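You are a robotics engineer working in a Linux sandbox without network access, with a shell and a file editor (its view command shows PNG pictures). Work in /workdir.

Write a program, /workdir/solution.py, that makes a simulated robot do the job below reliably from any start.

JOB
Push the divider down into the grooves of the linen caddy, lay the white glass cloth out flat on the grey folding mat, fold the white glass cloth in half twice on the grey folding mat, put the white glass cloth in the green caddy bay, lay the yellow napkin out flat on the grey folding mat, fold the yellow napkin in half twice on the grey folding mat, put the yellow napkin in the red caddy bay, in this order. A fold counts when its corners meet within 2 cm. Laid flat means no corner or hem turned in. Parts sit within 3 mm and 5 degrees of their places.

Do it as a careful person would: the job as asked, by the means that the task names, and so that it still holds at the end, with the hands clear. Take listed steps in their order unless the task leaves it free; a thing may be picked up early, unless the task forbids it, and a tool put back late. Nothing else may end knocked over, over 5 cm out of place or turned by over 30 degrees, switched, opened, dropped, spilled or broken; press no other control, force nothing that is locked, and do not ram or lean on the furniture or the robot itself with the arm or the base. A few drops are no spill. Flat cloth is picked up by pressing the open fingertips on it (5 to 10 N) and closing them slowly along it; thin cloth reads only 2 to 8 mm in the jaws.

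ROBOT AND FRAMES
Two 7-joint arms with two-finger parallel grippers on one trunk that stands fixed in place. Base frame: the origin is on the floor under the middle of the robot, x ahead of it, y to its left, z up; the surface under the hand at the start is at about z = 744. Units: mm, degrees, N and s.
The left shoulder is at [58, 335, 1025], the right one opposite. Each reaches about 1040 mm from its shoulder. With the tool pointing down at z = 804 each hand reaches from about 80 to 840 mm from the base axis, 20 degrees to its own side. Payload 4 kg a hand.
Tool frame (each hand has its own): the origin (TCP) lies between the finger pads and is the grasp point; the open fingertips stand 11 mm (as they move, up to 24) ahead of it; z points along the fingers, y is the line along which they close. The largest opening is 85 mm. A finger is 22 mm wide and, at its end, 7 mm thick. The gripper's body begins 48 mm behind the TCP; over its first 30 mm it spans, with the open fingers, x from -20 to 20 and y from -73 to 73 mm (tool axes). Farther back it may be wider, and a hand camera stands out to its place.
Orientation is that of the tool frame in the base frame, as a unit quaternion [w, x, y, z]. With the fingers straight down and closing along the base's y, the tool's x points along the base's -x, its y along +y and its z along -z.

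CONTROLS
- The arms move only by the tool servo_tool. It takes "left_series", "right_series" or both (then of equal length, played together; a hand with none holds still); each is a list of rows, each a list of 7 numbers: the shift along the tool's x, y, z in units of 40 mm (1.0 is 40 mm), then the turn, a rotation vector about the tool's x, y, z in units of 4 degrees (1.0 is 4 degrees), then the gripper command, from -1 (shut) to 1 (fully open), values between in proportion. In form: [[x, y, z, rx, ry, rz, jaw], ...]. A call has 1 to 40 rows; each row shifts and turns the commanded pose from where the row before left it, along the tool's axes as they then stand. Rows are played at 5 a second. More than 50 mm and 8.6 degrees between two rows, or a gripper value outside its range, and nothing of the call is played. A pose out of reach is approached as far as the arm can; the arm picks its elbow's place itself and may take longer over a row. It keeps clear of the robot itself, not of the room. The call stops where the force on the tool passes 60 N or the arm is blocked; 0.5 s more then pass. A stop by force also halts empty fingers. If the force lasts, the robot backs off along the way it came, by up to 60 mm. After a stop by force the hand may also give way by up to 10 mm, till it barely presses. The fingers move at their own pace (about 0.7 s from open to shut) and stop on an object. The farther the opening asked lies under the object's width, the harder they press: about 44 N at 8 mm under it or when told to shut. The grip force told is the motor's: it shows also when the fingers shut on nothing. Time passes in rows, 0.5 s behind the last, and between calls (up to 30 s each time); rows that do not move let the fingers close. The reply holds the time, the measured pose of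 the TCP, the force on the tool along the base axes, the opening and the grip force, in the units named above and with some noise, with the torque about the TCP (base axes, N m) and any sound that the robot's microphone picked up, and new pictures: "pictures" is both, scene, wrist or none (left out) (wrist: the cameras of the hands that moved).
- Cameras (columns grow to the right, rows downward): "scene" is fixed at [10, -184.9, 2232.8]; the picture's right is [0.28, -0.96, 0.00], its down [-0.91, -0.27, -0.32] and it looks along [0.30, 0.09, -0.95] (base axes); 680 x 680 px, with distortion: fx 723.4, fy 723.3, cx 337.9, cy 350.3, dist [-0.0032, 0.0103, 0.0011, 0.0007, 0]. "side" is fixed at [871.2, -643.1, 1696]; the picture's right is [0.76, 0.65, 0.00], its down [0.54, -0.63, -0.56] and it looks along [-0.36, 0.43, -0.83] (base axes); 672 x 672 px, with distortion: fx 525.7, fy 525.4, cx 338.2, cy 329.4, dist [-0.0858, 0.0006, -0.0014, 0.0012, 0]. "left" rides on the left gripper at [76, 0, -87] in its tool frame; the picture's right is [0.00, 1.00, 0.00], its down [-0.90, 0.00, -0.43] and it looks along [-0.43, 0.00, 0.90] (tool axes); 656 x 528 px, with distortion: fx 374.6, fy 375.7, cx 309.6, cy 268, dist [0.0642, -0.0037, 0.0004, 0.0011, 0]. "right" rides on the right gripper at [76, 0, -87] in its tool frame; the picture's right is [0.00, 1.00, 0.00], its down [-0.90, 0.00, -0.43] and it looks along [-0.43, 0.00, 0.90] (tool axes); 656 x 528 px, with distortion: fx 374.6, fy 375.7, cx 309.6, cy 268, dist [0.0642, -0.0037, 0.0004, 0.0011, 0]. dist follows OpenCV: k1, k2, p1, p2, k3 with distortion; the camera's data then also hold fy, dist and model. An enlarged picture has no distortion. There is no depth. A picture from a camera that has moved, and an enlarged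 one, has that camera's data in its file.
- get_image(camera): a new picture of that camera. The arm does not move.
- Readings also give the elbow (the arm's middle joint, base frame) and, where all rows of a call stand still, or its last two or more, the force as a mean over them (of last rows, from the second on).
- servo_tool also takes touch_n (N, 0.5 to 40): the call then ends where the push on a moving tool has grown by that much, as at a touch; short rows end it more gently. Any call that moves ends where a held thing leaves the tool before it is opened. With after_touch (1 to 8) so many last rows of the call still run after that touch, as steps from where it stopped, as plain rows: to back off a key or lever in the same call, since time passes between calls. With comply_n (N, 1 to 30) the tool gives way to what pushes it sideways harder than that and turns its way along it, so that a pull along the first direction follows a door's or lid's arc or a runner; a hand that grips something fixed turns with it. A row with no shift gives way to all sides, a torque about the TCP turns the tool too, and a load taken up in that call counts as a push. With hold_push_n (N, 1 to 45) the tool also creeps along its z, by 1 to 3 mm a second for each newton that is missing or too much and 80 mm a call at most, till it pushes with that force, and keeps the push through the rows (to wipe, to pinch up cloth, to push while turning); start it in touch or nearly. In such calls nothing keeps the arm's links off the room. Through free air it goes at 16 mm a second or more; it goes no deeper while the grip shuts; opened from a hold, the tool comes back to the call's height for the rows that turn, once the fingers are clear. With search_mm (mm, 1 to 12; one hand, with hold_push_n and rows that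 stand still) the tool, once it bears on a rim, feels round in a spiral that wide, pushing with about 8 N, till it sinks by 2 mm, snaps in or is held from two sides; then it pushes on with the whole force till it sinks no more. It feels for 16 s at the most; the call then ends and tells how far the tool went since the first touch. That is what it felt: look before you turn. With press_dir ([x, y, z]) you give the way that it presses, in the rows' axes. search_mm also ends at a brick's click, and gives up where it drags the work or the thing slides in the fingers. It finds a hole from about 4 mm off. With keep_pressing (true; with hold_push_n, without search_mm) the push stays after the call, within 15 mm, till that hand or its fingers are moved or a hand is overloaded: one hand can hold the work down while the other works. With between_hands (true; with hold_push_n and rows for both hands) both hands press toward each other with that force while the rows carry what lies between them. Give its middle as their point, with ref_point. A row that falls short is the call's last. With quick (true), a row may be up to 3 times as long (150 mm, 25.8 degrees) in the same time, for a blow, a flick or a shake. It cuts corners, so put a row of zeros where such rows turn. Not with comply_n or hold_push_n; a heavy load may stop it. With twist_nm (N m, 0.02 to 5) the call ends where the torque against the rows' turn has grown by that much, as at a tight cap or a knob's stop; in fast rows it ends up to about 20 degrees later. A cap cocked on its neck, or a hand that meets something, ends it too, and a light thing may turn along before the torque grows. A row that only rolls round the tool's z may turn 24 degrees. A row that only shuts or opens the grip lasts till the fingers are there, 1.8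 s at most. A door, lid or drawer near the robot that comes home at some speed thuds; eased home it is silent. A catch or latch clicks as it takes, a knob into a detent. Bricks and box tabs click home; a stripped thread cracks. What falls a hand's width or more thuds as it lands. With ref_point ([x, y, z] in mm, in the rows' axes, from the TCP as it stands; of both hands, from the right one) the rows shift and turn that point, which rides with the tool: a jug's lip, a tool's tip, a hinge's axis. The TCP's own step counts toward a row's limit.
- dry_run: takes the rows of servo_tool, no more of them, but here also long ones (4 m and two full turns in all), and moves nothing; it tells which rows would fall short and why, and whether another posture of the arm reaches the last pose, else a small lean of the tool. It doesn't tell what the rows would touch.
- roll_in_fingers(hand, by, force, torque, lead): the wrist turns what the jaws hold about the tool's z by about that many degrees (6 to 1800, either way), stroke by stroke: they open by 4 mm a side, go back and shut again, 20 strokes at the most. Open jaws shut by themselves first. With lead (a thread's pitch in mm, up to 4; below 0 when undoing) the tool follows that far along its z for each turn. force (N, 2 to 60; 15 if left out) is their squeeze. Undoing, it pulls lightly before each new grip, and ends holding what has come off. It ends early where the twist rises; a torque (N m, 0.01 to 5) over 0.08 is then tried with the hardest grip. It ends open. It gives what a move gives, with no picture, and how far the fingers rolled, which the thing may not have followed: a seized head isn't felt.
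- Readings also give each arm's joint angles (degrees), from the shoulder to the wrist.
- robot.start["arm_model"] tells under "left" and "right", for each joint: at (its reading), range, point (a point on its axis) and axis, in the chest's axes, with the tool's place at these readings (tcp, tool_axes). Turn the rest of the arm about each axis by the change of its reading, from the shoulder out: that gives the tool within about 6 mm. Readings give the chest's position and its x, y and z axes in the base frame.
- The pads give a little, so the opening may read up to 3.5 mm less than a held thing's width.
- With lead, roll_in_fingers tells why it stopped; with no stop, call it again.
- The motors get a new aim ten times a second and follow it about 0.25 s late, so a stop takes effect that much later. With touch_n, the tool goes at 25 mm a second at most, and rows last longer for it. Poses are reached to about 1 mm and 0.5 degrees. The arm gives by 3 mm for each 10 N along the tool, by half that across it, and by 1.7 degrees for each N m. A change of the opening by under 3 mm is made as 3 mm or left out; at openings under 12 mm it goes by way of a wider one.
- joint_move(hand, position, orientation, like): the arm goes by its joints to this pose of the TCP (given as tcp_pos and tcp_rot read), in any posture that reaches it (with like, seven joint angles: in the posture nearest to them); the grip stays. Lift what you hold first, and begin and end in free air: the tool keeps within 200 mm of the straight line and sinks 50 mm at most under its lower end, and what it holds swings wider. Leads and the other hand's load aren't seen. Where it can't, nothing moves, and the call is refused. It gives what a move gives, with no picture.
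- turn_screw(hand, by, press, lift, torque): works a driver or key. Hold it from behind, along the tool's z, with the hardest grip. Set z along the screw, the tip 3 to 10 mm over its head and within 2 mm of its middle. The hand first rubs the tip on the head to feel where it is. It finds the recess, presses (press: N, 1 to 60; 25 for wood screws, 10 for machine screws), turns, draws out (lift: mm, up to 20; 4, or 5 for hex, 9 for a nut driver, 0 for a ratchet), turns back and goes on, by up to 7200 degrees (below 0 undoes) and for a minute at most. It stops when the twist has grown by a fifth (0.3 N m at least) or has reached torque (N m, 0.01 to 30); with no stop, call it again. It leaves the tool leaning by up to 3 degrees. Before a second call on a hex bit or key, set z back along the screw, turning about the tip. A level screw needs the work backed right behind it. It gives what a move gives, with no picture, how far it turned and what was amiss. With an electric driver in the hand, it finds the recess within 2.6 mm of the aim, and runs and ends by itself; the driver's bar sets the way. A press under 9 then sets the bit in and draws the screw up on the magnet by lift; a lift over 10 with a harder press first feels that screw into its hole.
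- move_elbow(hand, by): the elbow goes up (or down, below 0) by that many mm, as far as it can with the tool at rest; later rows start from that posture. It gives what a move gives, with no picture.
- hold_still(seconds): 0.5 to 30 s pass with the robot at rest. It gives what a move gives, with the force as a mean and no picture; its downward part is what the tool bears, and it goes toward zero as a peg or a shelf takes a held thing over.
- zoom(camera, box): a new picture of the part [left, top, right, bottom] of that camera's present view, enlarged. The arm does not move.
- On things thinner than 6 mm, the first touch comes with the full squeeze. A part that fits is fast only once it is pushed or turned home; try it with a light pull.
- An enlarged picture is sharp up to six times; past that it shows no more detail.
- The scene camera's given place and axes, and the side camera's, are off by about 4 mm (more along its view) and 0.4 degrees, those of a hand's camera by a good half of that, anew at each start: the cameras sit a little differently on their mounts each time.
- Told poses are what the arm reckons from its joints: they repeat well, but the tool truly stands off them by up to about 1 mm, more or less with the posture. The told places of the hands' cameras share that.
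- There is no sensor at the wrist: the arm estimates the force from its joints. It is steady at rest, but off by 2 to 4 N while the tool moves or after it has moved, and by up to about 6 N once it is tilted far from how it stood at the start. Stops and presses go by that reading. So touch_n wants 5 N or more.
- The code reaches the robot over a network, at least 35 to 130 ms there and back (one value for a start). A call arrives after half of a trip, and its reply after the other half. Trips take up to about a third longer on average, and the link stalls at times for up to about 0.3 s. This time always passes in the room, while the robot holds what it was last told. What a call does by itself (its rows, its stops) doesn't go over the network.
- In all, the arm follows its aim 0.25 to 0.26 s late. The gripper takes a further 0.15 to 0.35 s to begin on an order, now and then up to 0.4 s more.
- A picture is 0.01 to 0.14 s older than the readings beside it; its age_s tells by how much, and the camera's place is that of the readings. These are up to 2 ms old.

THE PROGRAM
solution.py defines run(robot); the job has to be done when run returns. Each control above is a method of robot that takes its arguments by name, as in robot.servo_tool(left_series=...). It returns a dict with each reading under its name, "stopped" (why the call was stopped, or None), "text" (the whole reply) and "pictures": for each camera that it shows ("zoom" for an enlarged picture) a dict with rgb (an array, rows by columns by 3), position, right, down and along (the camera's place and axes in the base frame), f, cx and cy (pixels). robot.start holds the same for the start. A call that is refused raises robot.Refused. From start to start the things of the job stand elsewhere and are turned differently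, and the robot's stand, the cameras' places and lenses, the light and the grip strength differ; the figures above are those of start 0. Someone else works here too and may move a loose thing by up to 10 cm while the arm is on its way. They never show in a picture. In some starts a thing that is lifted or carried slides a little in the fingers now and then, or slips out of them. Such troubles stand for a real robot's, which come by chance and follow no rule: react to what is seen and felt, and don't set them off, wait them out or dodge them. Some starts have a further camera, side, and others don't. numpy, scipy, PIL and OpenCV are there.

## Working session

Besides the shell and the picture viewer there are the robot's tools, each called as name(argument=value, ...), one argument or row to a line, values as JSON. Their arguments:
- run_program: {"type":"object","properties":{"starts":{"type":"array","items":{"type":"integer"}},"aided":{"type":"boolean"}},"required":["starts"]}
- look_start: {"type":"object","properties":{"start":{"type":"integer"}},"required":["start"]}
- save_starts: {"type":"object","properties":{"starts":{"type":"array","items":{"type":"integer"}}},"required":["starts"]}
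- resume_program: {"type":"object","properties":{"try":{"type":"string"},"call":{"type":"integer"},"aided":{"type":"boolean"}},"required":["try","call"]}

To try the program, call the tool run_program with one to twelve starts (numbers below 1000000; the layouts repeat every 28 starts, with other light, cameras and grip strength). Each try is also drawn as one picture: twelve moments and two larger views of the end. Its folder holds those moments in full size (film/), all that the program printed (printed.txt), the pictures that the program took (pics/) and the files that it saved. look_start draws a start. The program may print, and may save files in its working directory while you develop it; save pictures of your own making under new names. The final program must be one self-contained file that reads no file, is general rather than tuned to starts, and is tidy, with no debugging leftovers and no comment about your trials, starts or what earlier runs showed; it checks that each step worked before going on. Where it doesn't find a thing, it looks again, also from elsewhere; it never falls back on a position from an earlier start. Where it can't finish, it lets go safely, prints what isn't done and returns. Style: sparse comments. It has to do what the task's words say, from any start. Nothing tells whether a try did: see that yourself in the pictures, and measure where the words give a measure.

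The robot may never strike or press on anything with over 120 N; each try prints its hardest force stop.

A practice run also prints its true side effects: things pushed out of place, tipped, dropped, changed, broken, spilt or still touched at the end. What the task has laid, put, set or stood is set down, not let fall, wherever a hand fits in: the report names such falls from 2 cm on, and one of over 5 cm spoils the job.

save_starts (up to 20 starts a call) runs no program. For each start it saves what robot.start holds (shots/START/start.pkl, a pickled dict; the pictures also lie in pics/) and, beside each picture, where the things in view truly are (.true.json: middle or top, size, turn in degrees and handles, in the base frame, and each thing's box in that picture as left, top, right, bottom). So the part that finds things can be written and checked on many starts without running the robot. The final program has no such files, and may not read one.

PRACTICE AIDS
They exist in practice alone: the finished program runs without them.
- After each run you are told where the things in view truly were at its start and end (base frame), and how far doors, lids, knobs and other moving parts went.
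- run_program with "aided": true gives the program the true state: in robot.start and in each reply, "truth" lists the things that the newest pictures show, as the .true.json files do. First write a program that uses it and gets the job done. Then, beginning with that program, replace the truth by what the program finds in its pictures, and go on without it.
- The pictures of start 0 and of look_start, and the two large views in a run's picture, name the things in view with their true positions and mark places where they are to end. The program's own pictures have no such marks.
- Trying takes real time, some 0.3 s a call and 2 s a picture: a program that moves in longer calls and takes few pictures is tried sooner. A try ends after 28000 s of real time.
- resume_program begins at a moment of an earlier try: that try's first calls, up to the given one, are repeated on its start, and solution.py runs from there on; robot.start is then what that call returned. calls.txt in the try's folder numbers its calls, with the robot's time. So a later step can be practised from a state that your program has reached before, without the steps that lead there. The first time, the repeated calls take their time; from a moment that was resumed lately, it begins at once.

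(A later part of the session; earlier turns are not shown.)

```bash
cd /workdir && wc -l src/*.py && cat src/cloth.py
```

```text
  244 src/cloth.py
  200 src/divider.py
   14 src/main.py
  308 src/motion.py
   61 src/room.py
  329 src/sight.py
 1156 total


class Cloth:
    """Lays one cloth out on the mat, folds it twice and puts it in its bay."""

    def __init__(self, room, colour, depth, breadth, bay):
        self.room, self.arms, self.eyes, self.mat = room, room.arms, room.eyes, room.mat
        self.colour, self.depth, self.breadth, self.bay = colour, depth, breadth, bay
        self.near = self.mat + at((60, 385), 0)
        self.outline = None

    def see(self, height, z):
        """Looks at the cloth from above, and again until the picture holds all of it."""
        for attempt in range(4):
            h = "left" if self.near[1] > self.mat[1] + 200 else "right"
            self.room.park("right" if h == "left" else "left")
            view = self.eyes.overview(h, self.near, height + 40 * attempt)
            patch = Patch([view], grid(self.near, (400, 400), z, 1.5))
            outline = Outline(patch, self.colour, patch.points[..., 0] > self.room.edge)
            note(self, 'see', view, outline)
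            if outline.area < self.depth * self.breadth / 12:
                self.near = self.mat + Y * (0, 385, -200, 0)[attempt]
                continue
            self.near, self.outline = outline.middle(), outline
            if outline.whole:
                break
        if self.outline is None:
            raise Trouble(f"the {self.colour} cloth can't be found")
        return self.outline

    def corners(self):
        return self.outline.corners(self.outline.axis(X))

    def corner_spots(self, side=-X):
        """For each hand, where it pinches its corner on that side, and the ways along the two edges from there."""
        corners, spots = self.corners()[::-int(side[0])], {}
        for h, (own, other, opposite) in zip(HANDS, ((0, 1, 3), (1, 0, 2))):
            across, along = (unit(corners[i] - corners[own]) for i in (other, opposite))
            spots[h] = at(corners[own] + along * 15 + across * 30, 743), across, along
        return spots

    def awkward(self, h, spot, margin):
        """How far a spot lies out of reach, off the table or on the mat's step."""
        off_mat = max(abs(spot - self.mat)[:2] - MAT_SIZE / 2 - (12, 30))
        return (max(0, max(self.room.edge + 22, 258) + margin - spot[0]) + max(0, margin - off_mat)
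                + self.arms.out_of_reach(h, spot + UP * TIP, upright(180), margin))

    def bring_within_reach(self):
        """Pulls each near corner to where its hand can pinch it; pushed cloth would only buckle."""
        for _ in range(3):
            spots = {h: spot for h, spot in self.corner_spots().items() if self.awkward(h, spot[0], 0) > 2}
            if not spots:
                return
            for h, (spot, across, along) in spots.items():
                shifts = [by for by in grid(-X * 50, (180, 120), 0, 6).reshape(-1, 3) if by @ across > -0.25 * norm(by) and norm(by) > 35]
                by = min(shifts, key=lambda by: norm(by) + 20 * self.awkward(h, spot + by, 14))
                ahead = 50 * np.maximum(0, (unit(by) @ along, unit(by) @ across))
                point = spot + along * (25 + ahead[0]) + across * (10 + ahead[1] + np.clip(-by @ along, 0, 110))
                log('drag', h, 'by', I(by), 'at', I(point - spot), 'spot', I(spot - self.mat))
                self.arms.drag("left", point, by, 8, 10, closing_along(across))
            self.near = self.near + by / 2
            self.see(560, TABLE + 2)

    def stow(self):
        self.see(560, TABLE + 2)
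        self.bring_within_reach()
        for attempts_left in (2, 1, 0):
            self.lay()
            try:
                self.fold_across()
                self.fold_along()
            except Slip:
                log('SLIP')
                self.see(480, MAT_TOP + 1)
                continue
            if self.square_up() or not attempts_left:
                return self.put_away()
            self.open_out()
        raise Trouble(f"the {self.colour} cloth keeps slipping from the fingers")

    def lay(self):
        side = -X
        for _ in range(5):
            with contextlib.suppress(Slip):
                self.hang_and_drape(side)
                side = -side
            self.see(480, MAT_TOP + 1)
            if self.lies_flat():
                return
        raise Trouble(f"the {self.colour} cloth won't lie flat")

    def lies_flat(self):
        corners = self.corners()
        sides = np.linalg.norm(corners - np.roll(corners, -1, 0), axis=1)
        log('flat?', I(sides), round(self.outline.area / self.depth / self.breadth, 3), I([self.outline.corner_angle(c) for c in corners]))
        return (np.all(abs(self.outline.points - self.mat)[:, :2] < MAT_SIZE / 2 + 3)
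                and np.all(sides > np.tile((self.breadth, self.depth), 2) - 20)
                and max(map(self.outline.corner_angle, corners)) < 112
                and self.outline.area > 0.93 * self.depth * self.breadth)

    def hang_and_drape(self, side):
        """Lifts the cloth by its corners on that side and draws it down onto the mat from the other."""
        arms, depth = self.arms, self.depth
        spots = self.corner_spots(side)
        lean = min(lean for lean in range(0, 41, 2) if lean == 40 or all(
            arms.spare_reach(h, p + UP * TIP, leaned(upright(180), -X, lean)) > 0 for h, (p, _, _) in spots.items()))
        arms.pinch({h: (p, p + across * 22, leaned(closing_along(across), left_of(across) * -SIDE[h], lean), 44)
                    for h, (p, across, _) in spots.items()})
        pair = Pair(arms, lean)
        pair.carry([(at(pair.middle - side * 8, 783), pair.line, lean)], step=15)
        pair.gap = self.breadth - 97
        goal, top = flat(self.mat - Y * 10), 750 + depth
        start, end = goal - side * 165, goal + side * (depth / 2 - 10)

        def station(p, z, lean, line=Y):
            return at(p, z), line, -lean * side[0]

        rise, way = pair.middle - side * 70, start - pair.middle
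        pair.follow([station(rise + way * 0.1, 935, 10, pair.line), station(rise + way * 0.35, top, 15, pair.line)]
                    + [station(start, top, 15)] * 6, step=30)
        log('  hang', grips(arms), I(corners(arms, self.colour) - at(start, 745)))
        pair.follow([station(start + side * 15, top - 74, 15), station(start + side * 90, top - 100, 15),
                     station(start + side * 180, top - 170, 10), station(end - side * 15, 790, 5), station(end, 772, 0)], step=16)
        pair.follow([station(end, 748, 0)], step=12)
        arms.press(HANDS, 8)
        arms.follow({h: [arms.pose(h, arms.place(h) + SIDE[h] * Y * w / 2, None, w) for w in (14, 22, 30, 38, 46, 52, 52)]
                     for h in HANDS}, hold_push_n=8)
        arms.shift(HANDS, UP * 35 - X * 5)
        self.near = self.mat

    def fold_across(self):
        """Lifts the cloth by the middles of its sides and lays the hanging halves down together."""
        arms, half = self.arms, self.depth / 2
        near_left, near_right, far_right, far_left = self.corners()
        line = unit(far_left - far_right)
        left = at(far_left + unit(near_left - far_left) * (half - 6) - line * 19, 742)
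        right = at(far_right + unit(near_right - far_right) * (half + 2) + line * 19, 742)
        yaw = heading(left - right)
        arms.pinch({"left": (left, left, upright(yaw + 180), 46), "right": (right, right, upright(yaw), 46)})
        pair, line, way = Pair(arms), toward(104), toward(14)
        stretch = np.clip((norm(flat(self.mat - arms.shoulder["left"])) - 580) / 100, 0, 1)
        self.near = self.mat + at((-28, -3), 0) + at((-30, 20), 0) * stretch
        spine, hang = self.near + way * (half / 2 + 5), 722 + half
        pair.carry([(at(pair.middle, 775), pair.line)], step=15)
        pair.carry([(at(pair.middle, hang + 25), pair.line)], step=20)
        pair.carry([(at(spine - way * (half + 45), hang + 30), line)], step=20, turn=4)
        log('  hang', grips(arms))
        pair.follow([(at(spine - way * (half - 15), hang - 20), line), (at(spine - way * 45, 773), line),
                     (at(spine - way * 15, 755), line)], step=15)
        arms.move({h: (arms.place(h) + way * 15, None, 32) for h in HANDS}, step=5)
        arms.shift(HANDS, way * 30, step=10)
        arms.shift(HANDS, UP * 50)
        self.see(420, MAT_TOP + 2)

    def fold_along(self):
        """Bares the lower layer at the open edge, lifts the strip there and at its spine and lays it down doubled."""
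        arms, half = self.arms, self.breadth / 2
        line = self.outline.axis(toward(14))
        way = -left_of(line)
        middle = at(self.near + way * 0.7, 746)
        V = dict(dict(cut=self.breadth / 20 - 7, gap=1, late=0, sw=46, ew=46, e_in=-0.5, e_lean=0, slide=8, left=0), **self.V)
        end = self.outline.edge(self.outline.edge(middle, line, 25) - line * 100, way, 15)
        arms.drag("right", at(end - way * 35, 747), way * V['cut'], frame=upright(heading(line) + 90))
        if V['slide']: arms.drag("right", at(self.outline.edge(middle, line, 25) - line * 65 - way * V['left'], 747), line * V['slide'])
        self.see(420, MAT_TOP + 2)
        spine = self.outline.edge(middle, line, 25)
        middle = at(np.mean([self.outline.edge(spine - line * 20, side, 12) for side in (way, -way)], 0), 746) + way * 0.5
        spine = at(self.outline.edge(middle, line, 25) - line * 12, 748)
        hem = at(self.outline.edge(middle, -line, 12) + line * V['e_in'], 746 + V['e_lean'] * 0.19)
        note(self, 'spots', spine, hem)
        frames = leaned(upright(heading(line) + 180), line, 4), leaned(upright(heading(line)), -line, V['e_lean'])
        arms.pinch({h: (p, p, frame, w) for h, p, frame, w in zip(HANDS, (spine, hem), frames, (V['sw'], V['ew']))}, 24)
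        pair = Pair(arms)
        pair.gap += V['gap']
        end = pair.middle + way * max(50, half + hem[1] - 65)

        def station(back, z):
            return at(end - way * back, 745 + z), pair.line

        pair.carry([(at(pair.middle, 775), pair.line)], step=18)
        pair.carry([(at(pair.middle, 762 + half), pair.line)], step=18)
        pair.gap += V['late']
        pair.carry([(at(pair.middle, 762 + half), pair.line), station(half + 95, half + 17)], step=18)
        hang_note(self, way)
        pair.follow([station(half + 70, half - 15), station(half + 25, half - 22), station(25, 28), station(0, 10)], step=14)
        self.way = way; note(self, 'draped')
        arms.grip(HANDS, 26)
        pair.gap += 56
        pair.follow([(*station(0, 20), 0, 26), (*station(0, 70), 0, 26)], step=12)
        self.room.park("left")
        self.room.park("right")
        self.near, self.way = end - way * half / 2, way
        self.see(350, MAT_TOP + 7)

    def open_out(self):
        """Unrolls the packet by its top corner and frees the other near corner, ready to be laid anew."""
        way, line = self.way, left_of(self.way)
        corner = self.outline.corners(line)[0]
        legs = -line * 36, line * 86 - way * (self.breadth + 10)
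        self.slide("left", at(corner + way * 35 + line * 35, 750), legs, 8, 12, closing_along(way))
        self.near = corner - way * self.breadth / 2 + line * 90
        self.see(560, MAT_TOP)
        self.slide("right", at(self.corners()[1] - way * 35 + line * 30, 747), way * 8 - line * 48, 8, 6, closing_along(way))
        self.see(560, MAT_TOP)

    def slide(self, h, *how):
        self.room.park("right" if h == "left" else "left")
        self.arms.drag(h, *how)

    def put_away(self):
        """Takes the packet by its last fold and draws it over the caddy's wall into the bay."""
        arms, outline = self.arms, self.outline
        caddy = self.room.find_caddy(filled=self.bay == "red")
        way = outline.axis(self.way)
        front = outline.points[(outline.points - self.near) @ way > self.breadth / 8] @ left_of(way)
        middle = self.near + left_of(way) * ((front.min() + front.max()) / 2 - self.near @ left_of(way))
        nose = at(outline.edge(middle, way, 11), 747)
        arms.pinch({"right": (nose - way * 7 + UP * 2.3, nose - way * 22, leaned(closing_along(way), way, 9), 30)}, 12)
        note(self, 'gripped')
        bay = flat(caddy.bay(self.bay))
        into = min((-caddy.line, caddy.line, caddy.to_green, -caddy.to_green), key=lambda way: way[1])
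        beyond = (bay - caddy.middle) @ into > BAY_OFFSET / 2

        def over(p, way, z):
            return at(p, z + TIP), closing_along(way), SHUT

        start, gate = flat(arms.tip("right")), bay - into * (150 + 2 * BAY_OFFSET * beyond)
        length = norm(gate - start)
        curve = interpolate.CubicHermiteSpline((0, 1), (start, gate), (way * length, into * length))
        arms.follow({"right": [over(curve(s), unit(curve(s, 1)) + way * (1 - s) + into * s, 755 + 52 * s)
                               for s in np.linspace(0.1, 1, 10)]}, step=15)
        self.way = into; note(self, 'gate')
        end = min(self.breadth / 4 - 18, 64 if abs(into @ caddy.to_green) > 0.5 else 74)
        route = [(-240, 807), (-140, 838), (-60, 838)] if beyond else [(-30, 807)]
        arms.follow({"right": [over(bay + into * along, into, z) for along, z in route + [(end - 15, 790), (end, 762)]]}, step=15)
        note(self, 'down')
        log('  down', grips(arms))
        arms.move({"right": (arms.place("right") + into * 4 + UP * 2, None, 26)}, step=3)
        arms.shift(["right"], UP * 80)
        self.near, self.way = bay, into
        if end < self.breadth / 4 - 20:
            note(self, 'released')
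            arms.drag("right", at(bay + into * 55, 756), into * 14, 6, 3)
        self.see(330, CADDY_FLOOR + 7)
```

```bash
cd /workdir && cat src/motion.py && cat src/main.py && cat dev/mk.sh && cat dev/dbg.py
```

```text
import contextlib
import itertools
import math

import cv2
import numpy as np
from scipy import interpolate, ndimage, optimize
from scipy.spatial.transform import Rotation

HANDS = ("left", "right")
SIDE = {"left": 1.0, "right": -1.0}
X, Y, UP = np.eye(3)
TIP = 24.0
SHUT, OPEN = 0.0, 85.0
CAMERA = np.array([76.0, 0.0, -87.0])

TABLE, MAT_TOP, CADDY_FLOOR, CADDY_RIM = 740.0, 744.0, 747.0, 782.0
MAT_SIZE, CADDY_HALF = np.array([350, 430]), np.array([203, 118])
BAY_OFFSET, FLOOR_GAP, FLOOR_HALF = 100.0, 13.1, 101.1
DIVIDER_FOOT, DIVIDER_HALF, DIVIDER_HEIGHT = 746.0, 108.5, 70.0
DIVIDER_OUTLINE = np.array([[-108.5, 0, 0], [108.5, 0, 0], [108.5, 0, 42], [41, 0, 70], [-41, 0, 70], [-108.5, 0, 42]])
RIM_SAMPLES = np.array([12, 5, 6, 6, 6, 5])


class Trouble(Exception):
    pass


class Slip(Exception):
    pass


def norm(v):
    return float(np.linalg.norm(v))


def unit(v):
    return np.asarray(v, float) / max(norm(v), 1e-9)


def at(p, z):
    return np.array([p[0], p[1], z], float)


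def flat(v):
    return at(v, 0.0)


def left_of(v):
    return np.cross(UP, v)


def heading(v):
    return math.degrees(math.atan2(v[1], v[0]))


def toward(degrees):
    return np.array([math.cos(math.radians(degrees)), math.sin(math.radians(degrees)), 0.0])


def outward(v):
    """The sense of a line that points ahead or to the left."""
    return v if v @ toward(50) > 0 else -v


def turned(axis, degrees):
    return Rotation.from_rotvec(unit(axis) * math.radians(degrees)).as_matrix()


def upright(yaw):
    """Fingers down; at yaw 180 they close along y with the camera on the far side."""
    return turned(UP, yaw) @ np.diag([-1.0, 1.0, -1.0])


def leaned(frame, way, degrees):
    """The frame with its wrist tipped toward a level direction."""
    return turned(np.cross(UP, way), degrees) @ frame


def split(frame, h):
    """Lean (a rotation vector) and yaw, in the span that this arm's last joint covers."""
    back = -frame[:, 2]
    lean = unit(np.cross(UP, back)) * math.acos(np.clip(back[2], -1, 1))
    level = Rotation.from_rotvec(-lean).as_matrix() @ frame
    seam = -SIDE[h] * 30
    return lean, (heading(-level[:, 0]) - seam) % 360 + seam


def blend(a, b, t, h):
    (lean_a, yaw_a), (lean_b, yaw_b) = split(a, h), split(b, h)
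    lean = Rotation.from_rotvec(lean_a + (lean_b - lean_a) * t).as_matrix()
    return lean @ upright(yaw_a + (yaw_b - yaw_a) * t)


def angle_between(a, b):
    return math.degrees(Rotation.from_matrix(a.T @ b).magnitude())


def closing_along(way, near_yaw=180.0):
    return upright((heading(way) - near_yaw) % 180 - 90 + near_yaw)


def tips_ahead(opening):
    return TIP - 13 * (opening / OPEN) ** 2.5


class Arms:
    def __init__(self, robot):
        self.robot = robot
        self.now = dict(robot.start)
        self.opening = {h: 85.0 for h in HANDS}
        chest = np.array(robot.start["chest position"], float)
        self.shoulder, self.span, self.hand_length = {}, {}, {}
        for h in HANDS:
            model = robot.start["arm_model"][h]
            points = np.array(model["point"], float)
            self.shoulder[h] = chest + points[1]
            self.span[h] = norm(points[3] - points[1]) + norm(points[5] - points[3])
            self.hand_length[h] = norm(model["tcp"] - points[5])

    def call(self, control, **arguments):
        reply = getattr(self.robot, control)(**arguments)
        self.now.update(reply)
        return reply

    def place(self, h):
        return np.array(self.now[h + "_tcp_pos"], float)

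    def frame(self, h):
        w, x, y, z = self.now[h + "_tcp_rot"]
        return Rotation.from_quat([x, y, z, w]).as_matrix()

    def tip(self, h):
        return self.place(h) + TIP * self.frame(h)[:, 2]

    def width(self, h):
        return self.now[h + "_width"]

    def force(self, h):
        return np.array(self.now[h + "_ft_force"], float)

    def spare_reach(self, h, place, frame):
        wrist = place - self.hand_length[h] * frame[:, 2]
        return self.span[h] - 12 - norm(wrist - self.shoulder[h])

    def out_of_reach(self, h, place, frame, margin):
        """By how much the wrist would be too far from the shoulder, or too near."""
        spare = self.spare_reach(h, place, frame)
        return max(0, margin - spare, margin + spare - self.span[h] + 262)

    def rows(self, h, poses):
        p, f = self.place(h), self.frame(h)
        rows = []
        for q, g, opening in poses:
            turn = Rotation.from_matrix(f.T @ g).as_rotvec(degrees=True)
            rows.append([*map(float, f.T @ (q - p) / 40), *map(float, turn / 4), opening / 42.5 - 1])
            p, f = q, g
        return rows

    def follow(self, paths, step=40.0, turn=7.0, **options):
        """Plays lists of (place, frame, opening), equally long for both hands, cut into rows."""
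        last = {h: (self.place(h), self.frame(h)) for h in paths}
        poses = {h: [] for h in paths}
        for i in range(len(next(iter(paths.values())))):
            count = 1
            for h, path in paths.items():
                (p, f), (q, g, _) = last[h], path[i]
                swing = sum(angle_between(blend(f, g, t, h), blend(f, g, t + 0.5, h)) for t in (0, 0.5))
                count = max(count, math.ceil(norm(q - p) / step), math.ceil(swing / turn))
            for h, path in paths.items():
                (p, f), (q, g, opening) = last[h], path[i]
                poses[h] += [(p + (q - p) * k / count, blend(f, g, k / count, h), opening)
                             for k in range(1, count + 1)]
                last[h] = q, g
        total = len(next(iter(poses.values())))
        for i in range(0, total, 40):
            series = {h + "_series": self.rows(h, poses[h][i:i + 40]) for h in poses}
            reply = self.call("servo_tool", **series, **options)
            for h in poses:
                self.opening[h] = poses[h][i:i + 40][-1][2]
            if reply["stopped"]:
                break
        return reply

    def pose(self, h, place=None, frame=None, opening=None):
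        return (self.place(h) if place is None else np.asarray(place, float),
                self.frame(h) if frame is None else frame,
                self.opening[h] if opening is None else float(opening))

    def move(self, goals, **options):
        return self.follow({h: [self.pose(h, *goal)] for h, goal in goals.items()}, **options)

    def shift(self, hands, by, **options):
        return self.move({h: (self.place(h) + by,) for h in hands}, **options)

    def grip(self, hands, opening):
        return self.move({h: (None, None, opening) for h in hands})

    def drawn_in(self, h, place, frame):
        """The place, or the nearest on the level way to the shoulder that the arm reaches."""
        back = unit(flat(self.shoulder[h] - place))
        while self.spare_reach(h, place, frame) < 3 and norm(flat(place - self.shoulder[h])) > 200:
            place = place + back * 5
        return place

    def travel(self, goals, height=870.0, **options):
        """Up, across and down, to (place, frame, opening) of each hand."""
        paths = {}
        for h, goal in goals.items():
            ends = self.pose(h), self.pose(h, *goal)
            paths[h] = [(self.drawn_in(h, at(p, max(p[2], height)), f), f, w) for p, f, w in ends] + [ends[1]]
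        return self.follow(paths, **options)

    def press(self, hands, push, rows=4):
        return self.follow({h: [self.pose(h)] * rows for h in hands}, hold_push_n=push)

    def drag(self, h, point, by, push=8.0, step=4.0, frame=None):
        """Presses the shut fingertips on a point and draws them along one leg or several."""
        frame = self.reaching(h, point, closing_along(by) if frame is None else frame)
        self.travel({h: (point + UP * 30 - TIP * frame[:, 2], frame, SHUT)}, 830)
        self.shift([h], -UP * 27)
        self.press([h], push, 5)
        for leg in np.reshape(by, (-1, 3)):
            self.shift([h], leg, step=step, hold_push_n=push)
        self.shift([h], UP * 35)

    def pinch(self, spots, push=8.0):
        """Presses the open fingertips on cloth and shuts them slowly; a spot is (start, end, frame, opening)."""
        def pose(h, done=0.0, lift=0.0):
            start, end, frame, opening = spots[h]
            width = min(opening + (13 - opening) * done, widest[h])
            return start + (end - start) * (1 - width / opening) + lift - tips_ahead(width) * frame[:, 2], frame, width

        middle, widest = np.mean([spot[0] for spot in spots.values()], 0), dict.fromkeys(spots, OPEN)
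        self.travel({h: pose(h, 0, UP * 28 + unit(flat(spots[h][0] - middle)) * 15) for h in spots}, 830)
        self.follow({h: [pose(h, 0, UP * 22), pose(h, 0, UP * 3)] for h in spots})
        self.press(spots, push)
        sunk = {h: self.place(h) - pose(h)[0] for h in spots}
        for _ in range(4):
            paths = {h: [pose(h, done / 5, sunk[h]) for done in range(1, 6)] for h in spots}
            if not self.follow(paths, hold_push_n=push)["stopped"]:
                break
            log('  stopped', grips(self))
            widest = {h: max(13, self.width(h)) for h in spots}
            self.opening.update(widest)
            self.press(spots, push)
        if push > 10:
            self.press(spots, 4, 3)
        self.grip(spots, SHUT)
        log('  shut', grips(self))
        for _ in range(2):
            if weak := [h for h in spots if self.now[h + "_finger_force"] < 15]:
                self.move({h: (None, None, min(4, self.width(h) + 2)) for h in weak})
                self.grip(weak, SHUT)
        log('  pinch', grips(self))

    def reaching(self, h, tip, frame):
        """The frame, leaned toward or away from the shoulder as far as it takes to reach the point."""
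        inward = unit(flat(self.shoulder[h] - tip))
        for lean in sorted(range(-24, 40, 2), key=abs):
            leaning = leaned(frame, inward, lean)
            if not self.out_of_reach(h, tip - TIP * leaning[:, 2], leaning, 3):
                return leaning
        return frame

    def unwind(self, h, place):
        """Goes by the joints to the place, elbow up and fingers down."""
        x, y, z, w = Rotation.from_matrix(upright(180)).as_quat()
        self.call("joint_move", hand=h, position=[float(v) for v in place],
                  orientation=[float(v) for v in (w, x, y, z)], like=[-25, 15, -30, 95, 8, 72, -10])


class Pair:
    """Both hands with cloth between them, moved as one."""

    def __init__(self, arms, lean=0.0):
        self.arms = arms
        left, right = (flat(arms.tip(h)) for h in HANDS)
        self.middle, self.line, self.gap = (left + right) / 2, unit(left - right), norm(left - right)
        self.frames = {h: leaned(arms.frame(h), left_of(self.line), -lean) for h in HANDS}

    def poses(self, middle, line, lean=0.0, opening=SHUT):
        """The wrists lean about their line as asked, and farther where the reach takes it."""
        turn = turned(UP, heading(line) - heading(self.line))
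        tips = {h: middle + SIDE[h] * line * self.gap / 2 for h in HANDS}
        for lean in np.arange(lean, 45):
            frames = {h: leaned(turn @ self.frames[h], left_of(line), lean) for h in HANDS}
            poses = {h: (tips[h] - TIP * frames[h][:, 2], frames[h], opening) for h in HANDS}
            if min(self.arms.spare_reach(h, *poses[h][:2]) for h in HANDS) > 3:
                break
        return poses

    def follow(self, stations, **options):
        poses = [self.poses(*station) for station in stations]
        reply = self.arms.follow({h: [pose[h] for pose in poses] for h in HANDS}, **options)
        return not reply["stopped"] and self.holds()

    def holds(self):
        return min(self.arms.width(h) for h in HANDS) > 0.8

    def carry(self, stations, **options):
        """Follows the stations; if the cloth slips from a hand, the other lays it down."""
        if not self.follow(stations, **options):
            tips = [self.arms.tip(h) for h in HANDS]
            self.follow([(at(np.mean(tips, 0), 752), unit(flat(tips[0] - tips[1])))], step=15)
            self.arms.grip(HANDS, 40)
            self.arms.shift(HANDS, UP * 50)
            raise Slip


def run(robot):
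    room = Room(robot)
    steps = [("the divider", lambda: (room.get_bearings(), Divider(room).fit())),
             ("the white glass cloth", lambda: Cloth(room, "white", 280, 360, "green").stow()),
             ("the yellow napkin", lambda: Cloth(room, "yellow", 302, 299, "red").stow())]
    try:
        while steps:
            steps[0][1]()
            del steps[0]
    except (Trouble, robot.Refused) as trouble:
        print(f"Stopped: {trouble}. Not done: {', '.join(name for name, _ in steps)}.")
    room.withdraw()
#!/bin/bash
cd /workdir; cat src/motion.py src/sight.py src/room.py dev/dbg.py src/divider.py src/cloth.py dev/$1.py > solution.py; python3 -m pyflakes solution.py 2>/dev/null | grep -v "imported but\|redefin"; python3 -c "import solution"

import os, re, time
T0 = time.time()
def log(*a):
    with open('log.txt', 'a') as f: print('[%d]' % (time.time() - T0), *a, file=f)
def I(v): return np.round(np.array(v, float)).astype(int).tolist()
def startno():
    return int(re.search(r'start(\d+)', os.getcwd()).group(1))
SEEN = {}
def thing(b, name):
    for t in b.now.get('truth', []): SEEN[t['name']] = t
    for n, t in SEEN.items():
        if name in n: return t
def corners(b, name): return np.array(thing(b, name)['own_corners'])
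def state(b, name, tag=''):
    t = thing(b, name); log(tag, I(t['own_corners']), t['top_z'], t['lies_open'], 't', b.now['clock'])
def grips(b): return [(b.width(h), b.now[h + '_finger_force']) for h in HANDS]
def variant():
    import fcntl, json
    with open('/workdir/dev/queue.txt', 'r+') as f:
        fcntl.flock(f, fcntl.LOCK_EX); L = f.read().splitlines(); f.seek(0); f.truncate(); f.write('\n'.join(L[1:]))
    log('VARIANT', L[0]); return eval('dict(' + L[0] + ')')
def resumed(robot):
    if 'arm_model' not in robot.start:
        import pickle; s = pickle.load(open('/workdir/shots/0/start.pkl', 'rb'))
        for k in ('arm_model', 'chest position'): robot.start.setdefault(k, s[k])
    return Arms(robot)
def peek(b, p, half=170, cam='side'):
    import json
    if cam not in b.robot.start['pictures']: cam = 'scene'
    v = View(b.robot.start['pictures'][cam])
    c = v.pixels(np.array(p, float)); r = half * v.f[0] / norm(p - v.eye)
    b.call('zoom', camera=cam, box=[int(max(0, c[0] - r)), int(max(0, c[1] - r)), int(min(670, c[0] + r)), int(min(670, c[1] + r))])
def aim(b, h, target, way, dist=260, down=40):
    # point the wrist camera at target from direction `way` (level, from target to camera)
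    d = -(unit(way) * math.cos(math.radians(down)) + UP * math.sin(math.radians(down)))
    right = unit(np.cross(d, UP)); dn = np.cross(d, right)
    cam = np.array([[0, 1, 0], [-.9, 0, -.43], [-.43, 0, .9]]); cam /= np.linalg.norm(cam, axis=1)[:, None]
    F = np.array([right, dn, d]).T @ cam
    u, _, vt = np.linalg.svd(F); F = u @ vt
    return (np.array(target) - d * dist - F @ np.array([76, 0, -87.]), F, 85)
_call = Arms.call
def _logged(self, control, **k):
    r = _call(self, control, **k)
    s = r.get('stopped'); snd = re.findall(r'[^\n]*(?:sound|thud|click)[^\n]*', r['text'])
    if (s and 'as was asked' not in s) or snd: log('  !!', r.get('clock'), (s or '')[:110], snd)
    return r
Arms.call = _logged
NOTES = []
def note(c, tag, *extra):
    import pickle
    t = thing(c.arms, c.colour)
    if t is None: return
    C = np.array(t['own_corners']); way = getattr(c, 'way', None); d = dict(tag=tag, colour=c.colour, C=C, way=way, mat=c.mat, t=dict(t))
    spread = max(norm(p - q) for p in C for q in C)
    if tag == 'see':
        v, o = extra; d.update(view=dict(picture={k: v.picture[k] for k in v.picture}, mount=c.eyes.mount['left' if v.grey is c.eyes.grey['left'] else 'right'], grey=v.grey), points=o.points.astype(np.float32), near=c.near)
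    elif extra: d['extra'] = extra
    if spread < 90 and way is not None:
        G = (C - C.mean(0)) @ np.array([-way, -left_of(way)]).T
        log(c.colour, tag, 'a', I(G[:, 0]), 'b', I(G[:, 1]), 'SPREAD', round(spread), 'at', I(C.mean(0) - c.mat), t['top_z'], t['lies_open'], 't', round(c.arms.now['clock']))
    elif norm(C[0] - C[3]) < 70:
        v = unit(flat(C[1] + C[2] - C[0] - C[3])); M = np.array([np.cross(UP, v), v]).T
        log(c.colour, tag, 'gapL', I((C[3] - C[0]) @ M), 'gapR', I((C[2] - C[1]) @ M), 'len', round(norm(C[0] - C[1])), round(norm(C[2] - C[3])), I(C[2:] - c.mat), t['top_z'], t['lies_open'], 't', round(c.arms.now['clock']),
            [I((p - C.mean(0)) @ M) for p in extra] if tag == 'spots' else '')
    else:
        e = ''
        if tag == 'see' and len(o.points) > 99:
            E = o.corners(o.axis(X)); e = [I((min(E, key=lambda q: norm(q - p)) - p)[:2]) for p in C], o.whole
        log(c.colour, tag, I(C - c.mat), t['top_z'], t['lies_open'], 'err', e, 't', round(c.arms.now['clock']))
    NOTES.append(d); pickle.dump(d, open('note%03d.pkl' % len(NOTES), 'wb'))

_follow = Arms.follow
def _flogged(self, paths, *a, **k):
    r = _follow(self, paths, *a, **k)
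    if not r['stopped'] and not {'hold_push_n', 'comply_n', 'touch_n'} & set(k):
        off = {h: I(self.place(h) - paths[h][-1][0]) for h in paths if norm(self.place(h) - paths[h][-1][0]) > 11}
        if off: log('  SHORT', off, [(I(self.place(h)), I(self.now[h + '_joint angles'])) for h in off], 'REACH' if 'out of reach' in r['text'] else '')
    return r
Arms.follow = _flogged
def sides(C): return [round(norm(C[i] - C[(i + 1) % 4])) for i in range(4)]
def zoom_at(b, p, half=220, cam='side'):
    if cam not in b.robot.start['pictures']: cam = 'scene'
    v = View(b.robot.start['pictures'][cam], np.zeros(6), 1)
    c = v.pixels(np.array(p, float)); r = half * v.f[0] / norm(p - v.eye)
    b.call('zoom', camera=cam, box=[int(max(0, c[0] - r)), int(max(0, c[1] - r)), int(min(670, c[0] + r)), int(min(670, c[1] + r))])

def hang_note(c, way, tag='hang'):
    b = c.arms; C = corners(b, c.colour); m = (b.tip('left') + b.tip('right')) / 2; u = left_of(way)
    log(' ', tag, 's', I((C - m) @ way), 'b', I((C - m) @ -u), 'z', I(C[:, 2] - 745), grips(b))
    zoom_at(b, m - UP * 80, 150)
def stage(c, way, tag):
    C = corners(c.arms, c.colour)
    if tag == 'flat': c.C0 = C; return
    log('  stage', tag, 'in', I((C - c.C0) @ way * (1, -1, -1, 1)), 'b', I((C - c.C0) @ -left_of(way)), I(c.arms.force('left') @ np.c_[left_of(way), UP]), I(c.arms.force('right') @ np.c_[left_of(way), UP]))
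    if tag == 'pinched': zoom_at(c.arms, c.arms.tip('right') + left_of(way) * 50, 110)
```

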